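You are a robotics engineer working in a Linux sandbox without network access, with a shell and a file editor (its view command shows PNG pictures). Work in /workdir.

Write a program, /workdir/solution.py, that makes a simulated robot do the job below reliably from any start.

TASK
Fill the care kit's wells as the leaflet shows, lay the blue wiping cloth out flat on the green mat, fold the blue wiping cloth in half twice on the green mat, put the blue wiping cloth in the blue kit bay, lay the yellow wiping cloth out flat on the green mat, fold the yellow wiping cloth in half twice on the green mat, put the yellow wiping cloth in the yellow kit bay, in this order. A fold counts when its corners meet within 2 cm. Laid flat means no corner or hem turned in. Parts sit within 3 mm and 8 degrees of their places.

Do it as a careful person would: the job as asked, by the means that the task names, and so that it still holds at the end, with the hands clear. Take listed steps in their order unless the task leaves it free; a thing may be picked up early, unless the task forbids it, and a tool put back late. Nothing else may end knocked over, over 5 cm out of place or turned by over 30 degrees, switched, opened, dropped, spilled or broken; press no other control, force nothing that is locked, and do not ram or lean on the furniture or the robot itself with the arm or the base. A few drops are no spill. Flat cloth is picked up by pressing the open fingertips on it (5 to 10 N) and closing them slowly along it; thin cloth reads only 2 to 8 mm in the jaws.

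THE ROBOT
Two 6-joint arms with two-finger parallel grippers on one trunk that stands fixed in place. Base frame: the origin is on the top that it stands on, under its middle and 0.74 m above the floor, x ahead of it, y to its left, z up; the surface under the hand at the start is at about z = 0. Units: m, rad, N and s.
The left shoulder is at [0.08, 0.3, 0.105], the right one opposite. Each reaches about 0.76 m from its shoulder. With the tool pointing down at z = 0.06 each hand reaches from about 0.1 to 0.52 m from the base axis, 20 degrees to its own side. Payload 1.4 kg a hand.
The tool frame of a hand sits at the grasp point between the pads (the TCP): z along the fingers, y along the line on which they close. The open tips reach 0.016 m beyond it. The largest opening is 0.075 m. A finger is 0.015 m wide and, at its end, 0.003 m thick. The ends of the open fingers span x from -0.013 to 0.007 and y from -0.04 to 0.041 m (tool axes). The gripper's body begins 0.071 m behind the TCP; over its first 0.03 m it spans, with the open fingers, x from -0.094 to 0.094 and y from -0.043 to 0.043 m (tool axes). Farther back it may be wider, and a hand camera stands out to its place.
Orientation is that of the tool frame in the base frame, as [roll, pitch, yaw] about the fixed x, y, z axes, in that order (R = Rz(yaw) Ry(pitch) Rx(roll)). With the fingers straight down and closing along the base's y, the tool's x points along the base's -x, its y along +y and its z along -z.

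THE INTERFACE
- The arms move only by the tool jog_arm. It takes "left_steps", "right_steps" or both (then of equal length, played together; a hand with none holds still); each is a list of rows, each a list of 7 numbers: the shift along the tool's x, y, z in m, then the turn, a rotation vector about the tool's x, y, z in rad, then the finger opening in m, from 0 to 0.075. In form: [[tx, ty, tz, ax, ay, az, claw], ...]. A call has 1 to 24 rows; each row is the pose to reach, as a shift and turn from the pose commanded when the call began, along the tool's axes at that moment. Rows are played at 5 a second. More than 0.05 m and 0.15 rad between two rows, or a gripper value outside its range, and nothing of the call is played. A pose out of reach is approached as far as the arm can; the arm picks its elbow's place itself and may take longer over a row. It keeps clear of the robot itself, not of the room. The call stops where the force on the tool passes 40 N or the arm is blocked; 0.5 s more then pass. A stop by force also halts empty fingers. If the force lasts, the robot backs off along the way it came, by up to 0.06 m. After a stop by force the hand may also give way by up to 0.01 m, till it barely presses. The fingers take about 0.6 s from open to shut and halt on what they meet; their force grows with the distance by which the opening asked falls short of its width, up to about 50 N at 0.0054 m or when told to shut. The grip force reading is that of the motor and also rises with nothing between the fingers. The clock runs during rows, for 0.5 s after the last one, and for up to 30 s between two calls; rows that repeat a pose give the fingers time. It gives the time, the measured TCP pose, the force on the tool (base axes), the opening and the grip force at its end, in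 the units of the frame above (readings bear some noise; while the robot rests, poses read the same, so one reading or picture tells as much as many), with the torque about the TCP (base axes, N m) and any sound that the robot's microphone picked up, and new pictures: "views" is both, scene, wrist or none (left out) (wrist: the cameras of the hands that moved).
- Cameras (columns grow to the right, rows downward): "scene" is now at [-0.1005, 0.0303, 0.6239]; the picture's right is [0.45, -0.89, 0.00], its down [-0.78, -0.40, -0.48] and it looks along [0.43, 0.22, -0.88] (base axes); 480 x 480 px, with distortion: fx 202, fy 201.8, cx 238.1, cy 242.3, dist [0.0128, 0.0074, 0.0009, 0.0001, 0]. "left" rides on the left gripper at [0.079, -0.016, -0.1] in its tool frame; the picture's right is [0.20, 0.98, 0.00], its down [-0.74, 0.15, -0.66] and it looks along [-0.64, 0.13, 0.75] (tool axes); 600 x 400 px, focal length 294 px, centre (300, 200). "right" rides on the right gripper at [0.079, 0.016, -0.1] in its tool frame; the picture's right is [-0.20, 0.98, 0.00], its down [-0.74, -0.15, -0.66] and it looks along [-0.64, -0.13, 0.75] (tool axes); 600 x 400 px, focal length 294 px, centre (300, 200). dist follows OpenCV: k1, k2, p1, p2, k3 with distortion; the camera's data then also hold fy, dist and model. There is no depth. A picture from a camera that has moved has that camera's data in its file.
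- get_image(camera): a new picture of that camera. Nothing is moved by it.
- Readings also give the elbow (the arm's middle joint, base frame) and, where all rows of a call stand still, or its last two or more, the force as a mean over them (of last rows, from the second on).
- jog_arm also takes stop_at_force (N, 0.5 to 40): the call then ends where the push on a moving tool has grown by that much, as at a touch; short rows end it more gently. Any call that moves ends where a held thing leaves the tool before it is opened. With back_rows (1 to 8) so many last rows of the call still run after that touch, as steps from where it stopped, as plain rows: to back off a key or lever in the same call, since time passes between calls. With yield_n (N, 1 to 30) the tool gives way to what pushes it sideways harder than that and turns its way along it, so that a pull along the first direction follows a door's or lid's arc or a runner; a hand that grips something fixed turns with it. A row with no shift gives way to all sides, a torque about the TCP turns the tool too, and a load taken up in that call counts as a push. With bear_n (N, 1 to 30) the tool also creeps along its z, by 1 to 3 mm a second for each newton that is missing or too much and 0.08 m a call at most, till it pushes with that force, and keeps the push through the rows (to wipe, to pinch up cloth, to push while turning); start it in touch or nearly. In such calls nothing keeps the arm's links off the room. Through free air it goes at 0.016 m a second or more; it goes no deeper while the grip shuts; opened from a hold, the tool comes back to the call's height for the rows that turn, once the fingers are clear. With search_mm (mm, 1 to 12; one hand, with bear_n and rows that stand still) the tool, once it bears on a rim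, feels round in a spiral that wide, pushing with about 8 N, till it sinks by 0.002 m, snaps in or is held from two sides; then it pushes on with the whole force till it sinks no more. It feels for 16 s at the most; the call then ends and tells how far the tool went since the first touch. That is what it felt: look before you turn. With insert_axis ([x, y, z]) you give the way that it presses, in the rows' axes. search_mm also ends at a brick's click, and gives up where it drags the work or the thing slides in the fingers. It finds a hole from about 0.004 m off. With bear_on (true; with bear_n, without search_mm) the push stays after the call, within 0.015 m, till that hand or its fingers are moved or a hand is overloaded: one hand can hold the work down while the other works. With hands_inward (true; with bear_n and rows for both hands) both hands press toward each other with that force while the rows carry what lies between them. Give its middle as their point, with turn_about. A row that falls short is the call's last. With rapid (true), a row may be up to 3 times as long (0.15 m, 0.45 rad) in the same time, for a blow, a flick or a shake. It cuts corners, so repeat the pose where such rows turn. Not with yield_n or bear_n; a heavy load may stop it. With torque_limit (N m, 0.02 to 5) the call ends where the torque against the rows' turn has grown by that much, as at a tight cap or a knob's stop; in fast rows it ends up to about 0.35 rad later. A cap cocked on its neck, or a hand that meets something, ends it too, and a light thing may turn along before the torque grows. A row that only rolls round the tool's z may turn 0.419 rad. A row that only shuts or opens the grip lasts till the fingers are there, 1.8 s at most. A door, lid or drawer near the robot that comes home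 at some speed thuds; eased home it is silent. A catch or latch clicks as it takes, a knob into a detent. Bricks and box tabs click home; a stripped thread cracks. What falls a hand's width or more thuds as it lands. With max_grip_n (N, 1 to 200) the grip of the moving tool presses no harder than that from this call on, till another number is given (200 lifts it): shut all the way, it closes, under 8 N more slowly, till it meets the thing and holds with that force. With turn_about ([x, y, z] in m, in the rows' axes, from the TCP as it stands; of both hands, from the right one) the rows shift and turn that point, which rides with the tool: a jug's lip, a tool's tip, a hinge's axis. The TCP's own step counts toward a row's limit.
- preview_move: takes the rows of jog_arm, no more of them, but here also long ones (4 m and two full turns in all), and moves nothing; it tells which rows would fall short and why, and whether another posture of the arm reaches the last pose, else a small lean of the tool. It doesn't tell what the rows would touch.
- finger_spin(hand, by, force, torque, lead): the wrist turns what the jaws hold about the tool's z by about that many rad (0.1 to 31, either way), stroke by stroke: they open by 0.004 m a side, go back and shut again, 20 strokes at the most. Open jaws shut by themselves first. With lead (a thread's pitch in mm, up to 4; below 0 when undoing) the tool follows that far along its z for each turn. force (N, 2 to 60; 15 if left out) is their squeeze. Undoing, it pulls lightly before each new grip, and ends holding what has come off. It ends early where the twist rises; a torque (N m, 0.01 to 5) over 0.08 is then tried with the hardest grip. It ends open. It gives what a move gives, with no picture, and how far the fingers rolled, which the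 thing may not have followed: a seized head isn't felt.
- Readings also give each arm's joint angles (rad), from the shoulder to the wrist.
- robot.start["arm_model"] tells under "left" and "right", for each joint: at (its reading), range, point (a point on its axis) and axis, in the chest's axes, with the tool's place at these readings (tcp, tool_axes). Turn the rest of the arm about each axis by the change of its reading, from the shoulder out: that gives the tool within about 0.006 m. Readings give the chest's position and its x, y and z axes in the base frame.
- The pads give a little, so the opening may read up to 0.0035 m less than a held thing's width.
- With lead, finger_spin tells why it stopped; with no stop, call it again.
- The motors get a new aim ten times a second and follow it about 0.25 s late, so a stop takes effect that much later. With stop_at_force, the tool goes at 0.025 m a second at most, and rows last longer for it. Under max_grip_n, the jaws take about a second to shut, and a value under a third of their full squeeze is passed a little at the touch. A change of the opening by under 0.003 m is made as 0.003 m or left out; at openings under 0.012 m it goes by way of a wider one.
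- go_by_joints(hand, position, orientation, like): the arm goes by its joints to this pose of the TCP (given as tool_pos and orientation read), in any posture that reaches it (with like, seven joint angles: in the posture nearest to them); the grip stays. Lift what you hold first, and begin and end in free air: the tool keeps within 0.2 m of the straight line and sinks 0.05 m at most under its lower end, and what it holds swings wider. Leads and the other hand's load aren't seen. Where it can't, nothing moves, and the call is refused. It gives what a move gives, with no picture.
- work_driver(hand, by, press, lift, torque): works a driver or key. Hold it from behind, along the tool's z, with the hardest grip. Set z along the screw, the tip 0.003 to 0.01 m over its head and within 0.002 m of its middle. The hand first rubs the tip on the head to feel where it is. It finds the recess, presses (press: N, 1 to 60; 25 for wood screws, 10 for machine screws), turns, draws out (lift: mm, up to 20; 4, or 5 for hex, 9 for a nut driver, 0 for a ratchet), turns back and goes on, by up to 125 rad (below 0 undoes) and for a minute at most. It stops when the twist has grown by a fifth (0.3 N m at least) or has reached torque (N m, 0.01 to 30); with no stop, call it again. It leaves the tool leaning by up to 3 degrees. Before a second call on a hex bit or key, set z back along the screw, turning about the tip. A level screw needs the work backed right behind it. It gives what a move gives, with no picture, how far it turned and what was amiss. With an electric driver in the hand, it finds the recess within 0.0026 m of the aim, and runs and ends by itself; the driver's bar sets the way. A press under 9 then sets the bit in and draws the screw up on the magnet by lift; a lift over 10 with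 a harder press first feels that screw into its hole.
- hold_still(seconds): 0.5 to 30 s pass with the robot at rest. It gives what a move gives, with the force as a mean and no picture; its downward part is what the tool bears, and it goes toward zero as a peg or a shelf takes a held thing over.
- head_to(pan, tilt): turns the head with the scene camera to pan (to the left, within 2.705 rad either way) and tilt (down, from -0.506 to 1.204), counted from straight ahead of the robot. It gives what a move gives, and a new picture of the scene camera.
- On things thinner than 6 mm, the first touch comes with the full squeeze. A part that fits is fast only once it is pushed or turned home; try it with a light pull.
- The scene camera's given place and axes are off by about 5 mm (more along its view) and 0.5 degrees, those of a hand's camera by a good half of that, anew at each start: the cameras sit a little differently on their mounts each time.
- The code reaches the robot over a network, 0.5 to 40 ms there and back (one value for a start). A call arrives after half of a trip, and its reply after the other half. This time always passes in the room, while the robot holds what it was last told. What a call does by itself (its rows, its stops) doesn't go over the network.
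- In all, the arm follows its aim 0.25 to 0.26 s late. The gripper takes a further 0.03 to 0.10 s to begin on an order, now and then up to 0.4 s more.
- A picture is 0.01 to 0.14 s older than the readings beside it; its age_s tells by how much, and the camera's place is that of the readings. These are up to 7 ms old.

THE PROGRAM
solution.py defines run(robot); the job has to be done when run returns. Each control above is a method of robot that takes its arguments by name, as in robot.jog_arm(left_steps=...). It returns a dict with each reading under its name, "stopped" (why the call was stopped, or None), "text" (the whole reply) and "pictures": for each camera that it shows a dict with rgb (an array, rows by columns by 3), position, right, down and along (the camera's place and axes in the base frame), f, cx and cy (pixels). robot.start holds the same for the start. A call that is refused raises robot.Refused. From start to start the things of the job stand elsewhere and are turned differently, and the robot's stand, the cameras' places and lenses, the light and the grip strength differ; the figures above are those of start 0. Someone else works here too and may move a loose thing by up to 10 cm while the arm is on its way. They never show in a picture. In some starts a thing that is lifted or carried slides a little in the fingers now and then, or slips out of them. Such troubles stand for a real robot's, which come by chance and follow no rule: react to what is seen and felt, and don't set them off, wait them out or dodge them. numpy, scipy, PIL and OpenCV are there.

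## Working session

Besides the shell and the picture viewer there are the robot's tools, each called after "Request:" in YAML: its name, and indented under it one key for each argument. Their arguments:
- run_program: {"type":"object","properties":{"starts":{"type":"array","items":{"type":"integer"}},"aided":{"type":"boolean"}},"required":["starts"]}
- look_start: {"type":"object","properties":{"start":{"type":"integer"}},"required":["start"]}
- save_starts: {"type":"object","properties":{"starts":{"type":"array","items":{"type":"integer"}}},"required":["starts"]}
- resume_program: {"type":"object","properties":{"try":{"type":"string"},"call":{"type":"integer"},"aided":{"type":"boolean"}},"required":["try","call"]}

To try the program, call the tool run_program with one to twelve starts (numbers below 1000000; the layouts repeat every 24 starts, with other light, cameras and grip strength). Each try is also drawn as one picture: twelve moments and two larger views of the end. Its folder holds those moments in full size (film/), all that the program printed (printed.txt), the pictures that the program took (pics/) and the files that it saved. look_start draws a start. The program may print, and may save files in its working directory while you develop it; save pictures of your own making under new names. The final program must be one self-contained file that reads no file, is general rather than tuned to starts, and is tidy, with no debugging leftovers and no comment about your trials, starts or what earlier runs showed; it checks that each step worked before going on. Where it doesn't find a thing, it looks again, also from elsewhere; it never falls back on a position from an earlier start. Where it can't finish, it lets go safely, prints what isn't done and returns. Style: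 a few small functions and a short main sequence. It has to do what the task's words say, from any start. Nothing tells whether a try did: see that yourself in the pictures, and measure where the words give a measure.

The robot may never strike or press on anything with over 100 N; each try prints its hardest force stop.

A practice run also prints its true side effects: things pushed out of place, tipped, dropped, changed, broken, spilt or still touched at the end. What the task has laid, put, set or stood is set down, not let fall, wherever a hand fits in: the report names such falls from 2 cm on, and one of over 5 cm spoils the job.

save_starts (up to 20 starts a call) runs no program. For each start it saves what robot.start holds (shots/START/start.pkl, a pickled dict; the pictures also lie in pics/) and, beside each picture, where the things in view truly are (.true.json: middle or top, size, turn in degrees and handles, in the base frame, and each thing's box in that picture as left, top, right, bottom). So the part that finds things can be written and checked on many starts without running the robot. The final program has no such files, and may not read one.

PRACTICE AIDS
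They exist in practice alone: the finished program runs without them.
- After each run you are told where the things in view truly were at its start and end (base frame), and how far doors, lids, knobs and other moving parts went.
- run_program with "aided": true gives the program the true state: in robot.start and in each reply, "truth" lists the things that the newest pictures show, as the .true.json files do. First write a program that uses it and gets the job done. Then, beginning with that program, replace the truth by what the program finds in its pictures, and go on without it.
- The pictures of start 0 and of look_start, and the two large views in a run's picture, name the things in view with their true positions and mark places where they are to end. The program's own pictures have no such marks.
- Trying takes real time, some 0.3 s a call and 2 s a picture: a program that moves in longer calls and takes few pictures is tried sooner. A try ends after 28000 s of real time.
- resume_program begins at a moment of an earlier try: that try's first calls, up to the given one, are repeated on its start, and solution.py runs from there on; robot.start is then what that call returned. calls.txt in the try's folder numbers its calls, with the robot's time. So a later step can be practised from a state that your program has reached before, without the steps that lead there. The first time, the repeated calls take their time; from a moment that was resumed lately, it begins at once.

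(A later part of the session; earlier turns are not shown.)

View /workdir/tmp/a.png

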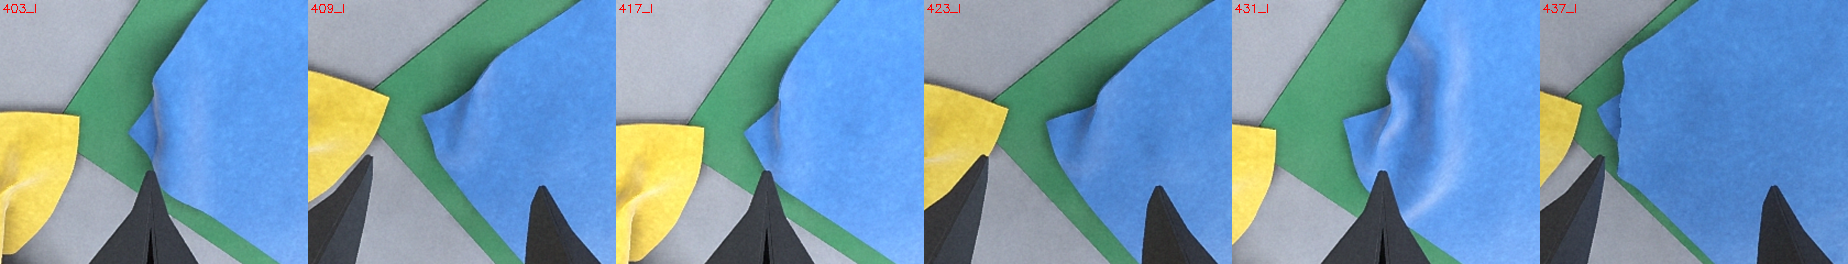

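```bash
cd /workdir && wc -l src/*.py && ls dev
```

```text
  397 src/cloth.py
  543 src/core.py
    8 src/main.py
  322 src/parts.py
 1270 total
build.sh
cal0.py
cal1.py
cal2.py
crops.py
dry.py
e1.py
e2.py
e3.py
e4.py
kin0.py
log.py
log_cloth.py
log_parts.py
m_c1.py
m_c10.py
m_c11.py
m_c12.py
m_c13.py
m_c2.py
m_c3.py
m_c4.py
m_c5.py
m_c6.py
m_c7.py
m_c8.py
m_c9.py
m_stiff.py
mont.py
new.sh
off.py
plays.py
pv.py
quiet.py
tops.sh
viz.py
```

```bash
cd /workdir && cat src/core.py
```

```text
"""Fills the care kit's wells, then spreads, folds and stows the two wiping cloths."""
import contextlib
import itertools
from collections import namedtuple

import cv2
import numpy as np
from scipy import ndimage
from scipy.spatial.transform import Rotation

UP = np.array([0.0, 0.0, 1.0])
OPEN = 0.075
TIP = np.array([-0.003, 0.0, 0.016])
MAT_HALF, MAT_TOP = 0.185, 0.002

# The tray's frame lies midway between its bays: x towards the blue bay, y towards the wells.
TRAY_BOX, TRAY_TOP, TRAY_FLOOR = (-0.196, 0.196, -0.0985, 0.1825), 0.024, 0.0045
BAY_HALF, PAD_HALF, WELL_ROW, WELL_PLAY = 0.095, 0.091, 0.142, 0.0008
HIDDEN, SHADE, BLACK, WHITE, RED, ORANGE, YELLOW, GREEN, DEEP_GREEN, BLUE, PURPLE = range(11)
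BAY_X = {BLUE: 0.097, YELLOW: -0.097}

# The parts in the leaflet's order. A band is (foot, top, half length, half width, colour).
Part = namedtuple("Part", "name well_x round grip_z bands")
PARTS = (
    Part("cleaner bottle", -0.1627, True, 0.058, ((0, .033, .021, .021, BLUE), (.033, .074, .021, .021, WHITE),
                                                  (.074, .082, .021, .021, BLUE), (.094, .110, .011, .011, WHITE))),
    Part("defoamer bottle", -0.1038, True, 0.040, ((0, .023, .016, .016, ORANGE), (.023, .054, .016, .016, WHITE),
                                                   (.054, .061, .016, .016, ORANGE), (.070, .085, .010, .010, BLACK))),
    Part("test strip tube", -0.0528, True, 0.050, ((0, .029, .013, .013, YELLOW), (.029, .056, .013, .013, WHITE),
                                                   (.056, .062, .013, .013, YELLOW), (.062, .074, .014, .014, WHITE))),
    Part("grease pot", 0.0063, True, 0.022, ((0, .033, .023, .023, WHITE), (.033, .044, .024, .024, RED))),
    Part("drain stopper", 0.0712, True, 0.022, ((0, .027, .018, .018, BLACK), (.027, .040, .0203, .0203, BLACK))),
    Part("fuse case", 0.1242, False, 0.024, ((0, .036, .022, .011, PURPLE), (.036, .046, .023, .012, PURPLE))),
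    Part("hand brush", 0.1722, False, 0.019, ((0, .028, .028, .015, DEEP_GREEN), (.028, .044, .025, .012, WHITE))),
)


class Trouble(Exception):
    """A step did not come out as it should."""


# ---------------------------------------------------------------- geometry

def frame(shift=(0, 0, 0), turn=(0, 0, 0)):
    """Homogeneous transforms from shifts and rotation vectors; both may be stacks."""
    shift, turn = np.broadcast_arrays(np.asarray(shift, float), np.asarray(turn, float))
    out = np.zeros(shift.shape[:-1] + (4, 4))
    out[..., :3, :3] = Rotation.from_rotvec(turn.reshape(-1, 3).copy()).as_matrix().reshape(turn.shape + (3,))
    out[..., :3, 3], out[..., 3, 3] = shift, 1
    return out


def level(x, y, yaw=0.0, z=0.0):
    return frame((x, y, z), (0, 0, yaw))


def apply(pose, points):
    return np.asarray(points) @ np.swapaxes(pose[..., :3, :3], -1, -2) + (
        pose[..., :3, 3] if np.ndim(points) == 1 else pose[..., None, :3, 3])


def turn_of(pose):
    return Rotation.from_matrix(pose[..., :3, :3]).as_rotvec()


def raised(pose, by):
    return frame(UP * by) @ pose


def heading(vector):
    return np.arctan2(vector[..., 1], vector[..., 0])


def ahead(yaw):
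    return np.stack([np.cos(yaw), np.sin(yaw), np.zeros_like(yaw)], -1)


def wrap(angle, period=2 * np.pi):
    return (angle + period / 2) % period - period / 2


def norm(vector):
    return np.linalg.norm(vector, axis=-1)


def unit(vector):
    return vector / (norm(vector)[..., None] + 1e-12)


def hand_pose(tip, yaw, tilt):
    """The tool with its fingertips at `tip`, its camera facing `yaw` and its fingers leaning that way by `tilt`."""
    yaw, tilt = np.asarray(yaw, float)[..., None], np.asarray(tilt, float)[..., None]
    return frame(tip, yaw * UP) @ frame(turn=(np.pi - tilt) * [0, 1, 0]) @ frame(-TIP)


def between(first, last, count=8):
    """`count` poses on the straight way from `first` (left out) to `last`."""
    share = np.arange(1, count + 1)[:, None] / count
    step = np.linalg.inv(first) @ last
    return first @ frame(share * step[:3, 3], share * turn_of(step))


# ---------------------------------------------------------------- arms

class Arm:
    """One arm's kinematics, as read and as corrected by the errors that the pictures reveal."""
    JOINTS = [0, 1, 3, 4, 5, 6]
    STIFFNESS = np.array([80, 80, 80, 10, 10, 10])
    # Joint zeros, sag, backlash, the base's place and the camera's mount.
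    ERROR_SPREAD = np.r_[.008, .012, .015, .03, .03, .03, [.015] * 3, [.05] * 3, [.002] * 6,
                         [.003] * 3, .006, .015, .004, [.003] * 3, [.005] * 3]

    def __init__(self, side, start, errors):
        self.side, self.errors = side, errors
        model, chest = start["arm_model"][side], np.array(start["chest position"])
        self.at, self.limits, self.axes = (np.array(model[key])[self.JOINTS] for key in ("at", "range", "axis"))
        self.points = np.array(model["point"])[self.JOINTS] + chest
        self.tool = frame(model["tcp"] + chest, Rotation.from_matrix(np.transpose(model["tool_axes"])).as_rotvec())
        self.base = self.points[0] * [1, 1, 0]
        self.straighten()
        self.read(start)
        self.mount = np.linalg.inv(self.chain(self.q)[-1] @ self.tool) @ camera_pose(start["pictures"][side])
        self.command, self.goal, self.grip = self.q, self.q, OPEN

    def straighten(self):
        """Restates the model with the arm pointing ahead and the wrist in its plane, as `inverse` needs it."""
        straight = np.r_[0, self.at[1:4], self.limits[4].mean(), 0]
        links = self.chain(straight)
        self.points = np.array([apply(link, point) for link, point in zip(links, self.points)])
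        self.axes = np.array([link[:3, :3] @ axis for link, axis in zip(links, self.axes)])
        self.at, self.tool = straight, links[-1] @ self.tool
        self.wrist = self.points[5] + self.axes[5] * ((self.points[4] - self.points[5]) @ self.axes[5])

    def read(self, reply):
        self.q = np.array(reply[self.side + "_joint angles"])[self.JOINTS]
        self.width = reply[self.side + "_gripper_width"]

    def chain(self, q):
        turns = frame(self.points, (q - self.at)[..., None] * self.axes) @ frame(-self.points)
        return list(itertools.accumulate(np.moveaxis(turns, -3, 0), np.matmul))

    def inverse(self, pose):
        """Joint angles for poses as read; NaN where the arm is too short."""
        wrist = apply(pose @ np.linalg.inv(self.tool), self.wrist) - self.base
        swing = heading(wrist)
        rest = (np.linalg.inv(frame(turn=swing[..., None] * UP) @ self.tool) @ pose)[..., :3, :3]
        pitch = np.arctan2(rest[..., 0, 2], rest[..., 2, 2])
        yaw, roll = np.arcsin(-rest[..., 1, 2].clip(-1, 1)), np.arctan2(rest[..., 1, 0], rest[..., 1, 1])
        knots = (np.vstack([self.points[1:4], self.wrist]) - self.base) @ [1, 0, 1j]
        upper, fore, hand = np.diff(knots)
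        span = norm(wrist[..., :2]) + 1j * wrist[..., 2] - hand * np.exp(-1j * pitch) - knots[0]
        with np.errstate(invalid="ignore"):
            bend = np.arccos((abs(upper) ** 2 + abs(span) ** 2 - abs(fore) ** 2) / (2 * abs(upper) * abs(span)))
            elbow = abs(upper) * np.exp(1j * (np.angle(span) + bend))
            first, second = np.angle(upper / elbow), np.angle(fore / (span - elbow))
        signs = np.sign([self.axes[0, 2], 1, 1, 1, self.axes[4] @ self.tool[:3, 0], self.axes[5] @ self.tool[:3, 2]])
        return self.at + signs * np.stack([swing, first, second - first, pitch - second, yaw, roll], -1)

    def levers(self, q, spot):
        """The joints' torques for each newton that pulls down at this spot of the hand."""
        links = self.chain(q)
        return np.stack([np.cross(apply(links[-1], spot) - apply(link, point), link[..., :3, :3] @ axis)[..., 2]
                         for link, point, axis in zip(links, self.points, self.axes)], -1)

    def true_pose(self, q, errors=None, lag=0.0):
        zero, sag, backlash, base, _ = np.split(self.errors if errors is None else errors, 5, -1)
        levers = self.levers(q, self.wrist + 0.06 * self.tool[:3, 2])
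        bent = self.chain(q + zero + sag * levers + backlash * np.tanh(lag / 0.002))[-1] @ self.tool
        return frame(self.base + base[..., :3], base[..., 3:]) @ frame(-self.base) @ bent

    def camera(self, errors):
        mount = frame(errors[..., 24:27], errors[..., 27:30])
        return self.true_pose(self.q, errors, self.command - self.q) @ self.mount @ mount

    @property
    def pose(self):
        """Where the tool truly is."""
        return self.true_pose(self.q, lag=self.command - self.q)

    @property
    def aim(self):
        """Where the tool was last sent."""
        return self.true_pose(self.goal)

    def solve(self, pose):
        """Joint angles that truly bring the tool to these poses."""
        q = self.inverse(pose)
        for _ in range(3):
            near = np.where(np.isnan(q), self.at, q)
            q = self.inverse(self.chain(near)[-1] @ self.tool @ np.linalg.inv(self.true_pose(near)) @ pose)
        return q

    def room(self, pose):
        """How far (rad) the joints stay from their ends at these poses; below zero where they are out of reach."""
        q = self.solve(pose)
        return np.nan_to_num(np.minimum(q - self.limits[:, 0] - [0, 0, .2, 0, .2, 0],
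                                        self.limits[:, 1] - q - [0, 0, .2, 0, .2, 0]).min(-1), nan=-9.0)

    def leaned(self, pose, room=0.04):
        """These poses, with the fingers leaning outward about their tips as far as the joints need."""
        tip = pose[..., :3, :3] @ TIP + pose[..., :3, 3]
        axis = unit(np.cross(tip - self.base, UP))
        leans = np.radians(np.arange(0, 100, 1.0))
        fits = self.room(frame(tip, np.multiply.outer(leans, axis)) @ frame(-tip) @ pose) > room
        if not fits.any(0).all():
            raise Trouble(f"the {self.side} hand does not reach {tip[~fits.any(0)][0].round(2)}")
        return frame(tip, leans[fits.argmax(0), None] * axis) @ frame(-tip) @ pose

    def rows(self, path, grips):
        steps = np.linalg.inv(self.chain(self.command)[-1] @ self.tool) @ self.chain(path)[-1] @ self.tool
        return np.c_[steps[:, :3, 3], turn_of(steps), np.clip(grips, 0, OPEN)].tolist()


# ---------------------------------------------------------------- pictures

def camera_pose(picture):
    axes = np.transpose([picture["right"], picture["down"], picture["along"]])
    return frame(picture["position"], Rotation.from_matrix(axes).as_rotvec())


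def colour_labels(rgb):
    hue, saturation, value = cv2.split(cv2.cvtColor(rgb / np.float32(255), cv2.COLOR_RGB2HSV))
    by_hue = np.array([RED, ORANGE, YELLOW, GREEN, BLUE, PURPLE, RED], np.uint8)
    labels = by_hue[np.digitize(hue, [9, 33, 75, 180, 238, 310])]
    plain = (saturation < np.where(labels == BLUE, 0.42, 0.3)) | (saturation * value < np.where(labels == BLUE, .13, .08))
    labels[plain] = np.where(value[plain] < 0.43, BLACK, WHITE)
    if (labels == GREEN).sum() > 2000:
        labels[(labels == GREEN) & (saturation > np.percentile(saturation[labels == GREEN], 30) + 0.15)] = DEEP_GREEN
    return labels


def finger_corners(width, side):
    """The corners of one finger in the tool's frame."""
    ends = (((-0.008, 0.002), 0.003, 0.016), ((-0.075, 0.010), 0.026, -0.062), ((-0.09, 0.008), 0.022, -0.085))
    return np.array([(x, side * (width / 2 + y), z) for xs, thick, z in ends for x in xs for y in (0, thick)])


class View:
    """A picture with its colours labelled and its camera's true pose."""

    def __init__(self, picture, arm=None):
        self.focal = np.array([picture["f"], picture.get("fy", picture["f"])])
        self.centre = np.array([picture["cx"], picture["cy"]]) - 0.5
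        self.pose, rgb = camera_pose(picture), np.ascontiguousarray(picture["rgb"])
        if "dist" in picture:
            matrix = np.vstack([np.c_[np.diag(self.focal), self.centre], [0, 0, 1]])
            rgb = cv2.undistort(rgb, matrix, np.array(picture["dist"], float))
        self.rgb = cv2.GaussianBlur(rgb.astype(np.float32), (0, 0), 0.7)
        self.labels = colour_labels(self.rgb)
        if arm:
            self.hide_hand(self.pose @ np.linalg.inv(arm.mount @ frame(arm.errors[24:27], arm.errors[27:])), arm.width)

    def hide_hand(self, tool, width):
        near = np.zeros(self.labels.shape, np.uint8)
        near[int(0.8 * len(near)):] = 1
        for side in (-1, 1):
            outline = self.project(apply(tool, finger_corners(width, side)))
            cv2.fillConvexPoly(near, cv2.convexHull(outline.astype(np.int32)), 1)
        dark = (self.labels == BLACK) & (cv2.dilate(near, np.ones((21, 21))) > 0)
        self.labels[dark | (cv2.erode(near, np.ones((13, 13))) > 0)] = HIDDEN

    @property
    def eye(self):
        return self.pose[:3, 3]

    def project(self, points, pose=None):
        local = apply(np.linalg.inv(self.pose if pose is None else pose), points)
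        return (local[..., :2] / np.maximum(local[..., 2:], 1e-4) * self.focal + self.centre).clip(-9999, 9999)

    def ground(self, pixels, height):
        """Where the rays through these pixels meet the level `height`."""
        flat = (np.asarray(pixels, float) - self.centre) / self.focal
        rays = np.concatenate([flat, np.ones_like(flat[..., :1])], -1) @ self.pose[:3, :3].T
        return self.eye + rays * (height - self.eye[2]) / np.minimum(rays[..., 2:], -1e-3)

    def label_at(self, pixels):
        column, row = np.moveaxis(np.rint(pixels).astype(int), -1, 0)
        rows, columns = self.labels.shape
        inside = (column >= 0) & (column < columns) & (row >= 0) & (row < rows)
        return np.where(inside, self.labels[row.clip(0, rows - 1), column.clip(0, columns - 1)], HIDDEN)

    def edges(self, points, tangents, outward, colours, reach):
        """Seeks each model point's edge within `reach` pixels. SHADE stands for an edge that is darker inside.

        Gives which edges were found, their pixels and their normals."""
        pixels = self.project(points)
        normals = unit((self.project(points + 1e-4 * tangents) - pixels) @ [[0, 1], [-1, 0]])
        normals *= np.sign(((self.project(points + 1e-4 * outward) - pixels) * normals).sum(1))[:, None]
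        offsets = np.arange(-np.ceil(reach) - 3, np.ceil(reach) + 3.1, 0.5)
        track = (pixels[:, None] + normals[:, None] * offsets[:, None]).astype(np.float32)
        rgb, labels = cv2.remap(self.rgb, track, None, cv2.INTER_LINEAR), self.label_at(track)
        change, inner, outer, own = rgb[:, 7:-5] - rgb[:, 5:-7], labels[:, :-12], labels[:, 12:], colours[:, None]
        strength = np.where(own == SHADE, change.mean(2), np.abs(change) @ [0.3, 0.5, 0.2])
        fits = np.where(own == SHADE, np.maximum(inner, outer) <= WHITE,
                        (inner == own) & ((outer != own) | (own == DEEP_GREEN)))
        fits &= (np.minimum(inner, outer) != HIDDEN) & (strength >= ndimage.maximum_filter1d(strength, 3).clip(4))
        best = np.where(fits, strength, 0)[:, 1:-1].argmax(1) + 1
        every = np.arange(len(points))
        before, peak, after = (strength[every, best + k] for k in (-1, 0, 1))
        offset = offsets[best + 6] + 0.25 * (before - after) / np.minimum(before - 2 * peak + after, -1e-6)
        found = fits[every, best]
        return found, (pixels + normals * offset[:, None])[found], normals[found]


def robust_step(slopes, misses, stiffness, drift, reach):
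    """A change of parameters that removes the pixel misses, held back by a prior and deaf to outliers."""
    step = np.zeros(len(drift))
    for scale in reach * np.array([1, 0.5, 0.25, 0.15, 0.15]):
        weights = 1 / (1 + ((misses + slopes @ step) / scale) ** 2) ** 2 / max(1, reach / 4) ** 2
        certainty = stiffness + slopes.T @ (slopes * weights[:, None])
        step = -np.linalg.solve(certainty, slopes.T @ (weights * misses) + stiffness @ drift)
    return step, certainty


def box_outline(left, right, near, far, count):
    """Points on a rectangle's sides, clear of its corners, and their outward directions."""
    outward = np.repeat(ahead(np.arange(4) * np.pi / 2).round(), count, 0)
    square = outward + np.cross(UP, outward) * np.tile(np.linspace(-0.85, 0.85, count), 4)[:, None]
    return square * [(right - left) / 2, (far - near) / 2, 0] + [(left + right) / 2, (near + far) / 2, 0], outward


def mat_edges(eye):
    points, outward = box_outline(-MAT_HALF, MAT_HALF, -MAT_HALF, MAT_HALF, 40)
    points[:, 2] = np.where(((eye - points) * outward).sum(1) < 0, MAT_TOP, 0)
    return points, outward, np.full(len(points), GREEN)


def tray_edges(eye):
    points, outward = box_outline(*TRAY_BOX, 30)
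    points[:, 2] = np.where(((eye - points) * outward).sum(1) < 0, TRAY_TOP, 0)
    edges = [(points, outward, SHADE)]
    for colour, x in BAY_X.items():
        points, outward = box_outline(x - PAD_HALF, x + PAD_HALF, -PAD_HALF, PAD_HALF, 16)
        seen = ((eye - points) * outward).sum(1) < 0.1 * eye[2]
        edges.append((points[seen] + UP * TRAY_FLOOR, outward[seen], colour))
    for part in PARTS:
        along, across = np.add(part.bands[0][2:4], WELL_PLAY)
        ring = ahead(np.arange(20) * np.pi / 10)
        points, outward = (ring * along, ring) if part.round else box_outline(-across, across, -along, along, 5)
        edges.append((points + [part.well_x, WELL_ROW, TRAY_TOP], outward, SHADE))
    points, outward, colours = zip(*edges)
    return np.vstack(points), np.vstack(outward), np.repeat(colours, [len(group) for group in points])


# ---------------------------------------------------------------- the robot at its table

class Rig:
    """Moves the arms and takes pictures. Each picture of the mat or the tray refines one joint estimate of
    their places and of the arms' and cameras' errors."""
    LEFT, RIGHT, SCENE, MAT, TRAY, SHOT = (slice(a, b) for a, b in itertools.pairwise((0, 30, 60, 66, 69, 72, 78)))
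    SPREAD = np.r_[Arm.ERROR_SPREAD, Arm.ERROR_SPREAD, .006, .006, .012, [.01] * 3, [.02, .02, .06] * 2,
                   [.0007] * 3, [.003] * 3]

    def __init__(self, robot):
        self.robot = robot
        self.state, self.doubt = np.zeros(len(self.SPREAD)), np.diag(self.SPREAD ** 2)
        self.left = Arm("left", robot.start, self.state[self.LEFT])
        self.right = Arm("right", robot.start, self.state[self.RIGHT])
        self.arms = (self.left, self.right)

    @property
    def mat(self):
        return level(*self.state[self.MAT])

    @property
    def tray(self):
        return level(*self.state[self.TRAY])

    def snap(self, arm=None):
        name = arm.side if arm else "scene"
        return View(self.robot.get_image(camera=name)["pictures"][name], arm)

    def look(self, arm=None):
        return self.register(self.snap(arm), arm)

    def register(self, view, arm):
        """Fits the edges of the mat and the tray to the view, and gives it back with its true pose."""
        given = view.pose

        def camera(state):
            scene, shot = state[..., self.SCENE], state[..., self.SHOT]
            pose = (arm.camera(state[..., self.LEFT if arm is self.left else self.RIGHT]) if arm
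                    else given @ frame(scene[..., :3], scene[..., 3:]))
            return pose @ frame(shot[..., :3], shot[..., 3:])

        self.state[self.SHOT] = self.doubt[self.SHOT] = self.doubt[:, self.SHOT] = 0
        self.doubt[self.SHOT, self.SHOT] = np.diag(self.SPREAD[self.SHOT] ** 2)
        prior, stiffness = self.state.copy(), np.linalg.inv(self.doubt)
        for reach in (32, 16, 8, 4, 3, 2.5):
            states = self.state + 1e-6 * np.eye(len(prior) + 1, len(prior), -1)
            cameras = camera(states)
            view.pose = cameras[0]
            misses = np.hstack([self.edge_misses(view, cameras, states[:, part], model, reach)
                                for part, model in ((self.MAT, mat_edges), (self.TRAY, tray_edges))])
            slopes = (misses[1:] - misses[0]).T / 1e-6
            expected = np.sqrt(((slopes @ self.doubt) * slopes).sum(1))
            likely = np.abs(misses[0] - slopes @ (self.state - prior)) < 3.5 * expected + 1
            step, certainty = robust_step(slopes[likely], misses[0, likely], stiffness, self.state - prior, reach)
            self.state += step
        self.doubt, view.pose = np.linalg.inv(certainty), camera(self.state)
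        return view

    @staticmethod
    def edge_misses(view, cameras, places, model, reach):
        places = frame(places * [1, 1, 0], places * UP)
        local, outward, colours = model(apply(np.linalg.inv(places[0]), view.eye))
        if reach > 8:
            local, outward, colours = (values[colours != SHADE] for values in (local, outward, colours))
        outward = outward @ places[0, :3, :3].T
        found, pixels, normals = view.edges(apply(places[0], local), np.cross(UP, outward), outward, colours, reach)
        return ((view.project(apply(places, local[found]), cameras) - pixels) * normals).sum(-1)

    def jog(self, **arguments):
        try:
            reply = self.robot.jog_arm(**arguments)
        except self.robot.Refused as refusal:
            raise Trouble(f"the robot refused a move: {refusal}") from refusal
        for arm in self.arms:
            arm.read(reply)
        return reply

    def rebase(self, arm):
        """Makes the measured pose the commanded one, after a move that the robot has cut short."""
        pose = arm.chain(arm.q)[-1] @ arm.tool
        with contextlib.suppress(self.robot.Refused):
            self.robot.go_by_joints(hand=arm.side, position=pose[:3, 3].tolist(),
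                                    orientation=Rotation.from_matrix(pose[:3, :3]).as_euler("xyz").tolist())

    def play(self, paths, grips=None, trimmed=False, **options):
        """Plays joint paths, one for each arm that moves. `trimmed` keeps the correction that `settle` found."""
        count = len(next(iter(paths.values())))
        grips = {arm: np.broadcast_to((grips or {}).get(arm, arm.grip), count) for arm in paths}
        trims = {arm: (arm.command - arm.goal) * trimmed for arm in paths}
        paths = {arm: np.clip(path, *(arm.limits + [0.005, -0.005]).T) for arm, path in paths.items()}
        for chunk in np.array_split(np.arange(count), -(-count // 24)):
            rows = {arm.side + "_steps": arm.rows(path[chunk] + trims[arm], grips[arm][chunk])
                    for arm, path in paths.items()}
            reply = self.jog(**rows, **options)
            short = "out of reach" in reply["text"]
            stopped = reply["stopped"] or short and "the robot cut a move short"
            for arm, path in paths.items():
                if short:
                    self.rebase(arm)
                arm.goal, arm.grip = arm.q if stopped else path[chunk[-1]], grips[arm][chunk[-1]]
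                arm.command = arm.q if stopped else arm.goal + trims[arm]
            if stopped:
                raise Trouble(stopped)

    def follow(self, paths, speed=0.15, grips=None, rest=0, **options):
        """Plays finely spaced joint paths at this speed of the faster hand, then rests for so many rows."""
        if any(np.isnan(path).any() for path in paths.values()):
            raise Trouble("a move leads out of reach")
        tools = np.array([arm.chain(path)[-1] @ arm.tool for arm, path in paths.items()])
        steps = np.linalg.inv(tools[:, :-1]) @ tools[:, 1:]
        turns = norm(turn_of(steps.reshape(-1, 4, 4))).reshape(len(paths), -1)
        clock = np.r_[0, np.cumsum(np.maximum(norm(steps[..., :3, 3]) * 5 / speed, turns / 0.13).max(0) + 1e-9)]
        ticks = np.r_[np.linspace(0, clock[-1], int(clock[-1]) + 2)[1:], [clock[-1]] * rest]
        self.play({arm: np.transpose([np.interp(ticks, clock, angles) for angles in path.T])
                   for arm, path in paths.items()}, grips, **options)

    def move(self, ways, room=None, **options):
        """Takes the hands in straight lines through their poses. With `room`, they lean wherever the reach needs it."""
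        poses = {arm: np.concatenate([*map(between, [arm.aim, *way], way)]) for arm, way in ways.items()}
        self.follow({arm: np.vstack([arm.goal, arm.solve(way if room is None else arm.leaned(way, room))])
                     for arm, way in poses.items()}, **options)

    def swing(self, poses, grips=None):
        """Takes each arm to its pose by turning the joints evenly; for free air."""
        self.follow({arm: np.linspace(arm.command, arm.solve(pose), 30) for arm, pose in poses.items()}, 0.23, grips, 1)

    def set_grip(self, arm, widths, **options):
        self.play({arm: np.tile(arm.goal, (len(widths), 1))}, {arm: widths}, trimmed=True, **options)

    def press(self, arms, force):
        """Has the fingertips bear straight down with this force, by winding up the soft joints."""
        goals = {arm: arm.goal for arm in arms}
        self.play({arm: goal + np.outer((0.5, 1), force * arm.levers(goal, apply(arm.tool, TIP)) / arm.STIFFNESS)
                   for arm, goal in goals.items()})
        for arm, goal in goals.items():
            arm.goal = goal

    def settle(self, arm, pose):
        """Works the joints' friction and the load's sag off, until the fingertips are at the pose."""
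        goal = arm.solve(pose)
        for _ in range(4):
            if norm(apply(arm.pose, TIP) - apply(pose, TIP)) < 0.0012:
                break
            self.play({arm: (arm.command + 0.7 * np.clip(goal - arm.q, -0.03, 0.03))[None]})
        arm.goal = goal

    def viewpoint(self, arm, eye, target):
        """A pose that shows `target` in the free part of the hand's picture, from `eye` or a little lower."""
        for drop in np.arange(0, 0.15, 0.02):
            place = np.asarray(eye) - UP * drop
            sight = unit(np.asarray(target) - place)
            facing = Rotation.align_vectors([sight], [[0, -0.22, 1]])[0].as_rotvec()
            rolls = np.linspace(0, 2 * np.pi, 72, endpoint=False)[:, None] * sight
            poses = frame(place, rolls) @ frame(turn=facing) @ np.linalg.inv(arm.mount)
            poses = poses[arm.room(poses) > 0.04]
            if len(poses):
                return poses[np.abs(arm.solve(poses) - arm.goal).max(1).argmin()]
        raise Trouble(f"the {arm.side} camera cannot look at {np.round(target, 2)}")

    def look_from(self, arm, eye, target):
        self.swing({arm: self.viewpoint(arm, eye, target)}, {arm: OPEN})
        return self.look(arm)


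def patches(view, colour, height):
    """The patches of one colour on the table, seen at that height, as (area, points), the largest first."""
    step = 0.004
    grid = np.stack(np.meshgrid(np.arange(0, 0.65, step), np.arange(-0.5, 0.95, step), [height]), -1)[:, :, 0]
    marks, count = ndimage.label(ndimage.binary_opening(view.label_at(view.project(grid)) == colour))
    found = [grid[marks == mark] for mark in range(1, count + 1)]
    return sorted(((len(points) * step ** 2, points) for points in found), key=lambda patch: -patch[0])


def find_square(view, colour, side, fill):
    """The middle and the turn of a square patch of that colour and size, or None."""
    for area, points in patches(view, colour, MAT_TOP):
        middle, sides, angle = cv2.minAreaRect(points[:, :2].astype(np.float32))
        if np.abs(np.divide(sides, side) - 1).max() < 0.17 and area > fill * np.prod(sides):
            return np.r_[middle, wrap(np.radians(angle), np.pi / 2)]
    return None


def find_mat_and_tray(rig):
    """Finds both in the scene camera's picture, with the left arm turned out of its way."""
    rig.robot.head_to(pan=0.35, tilt=1.0)
    rig.move({arm: [arm.leaned(raised(arm.aim, 0.1))] for arm in rig.arms})
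    squares = {}
    for swing in (-0.7, 0.9, -0.95, 0.5):
        rig.swing({rig.left: hand_pose(rig.left.base + 0.48 * ahead(swing) + 0.2 * UP, swing, 0.65)})
        view = rig.snap()
        for colour, side, fill in ((GREEN, 2 * MAT_HALF, 0.6), (BLUE, 2 * PAD_HALF, 0.7), (YELLOW, 2 * PAD_HALF, 0.7)):
            square = find_square(view, colour, side, fill)
            if square is not None:
                squares[colour] = square
        if len(squares) == 3 and abs(norm((squares[BLUE] - squares[YELLOW])[:2]) - 2 * BAY_X[BLUE]) < 0.03:
            rig.state[rig.MAT] = squares[GREEN]
            rig.state[rig.TRAY] = *(squares[BLUE] + squares[YELLOW])[:2] / 2, heading(squares[BLUE] - squares[YELLOW])
            return rig.register(view, None)
    raise Trouble("the mat and the tray were not found")
```

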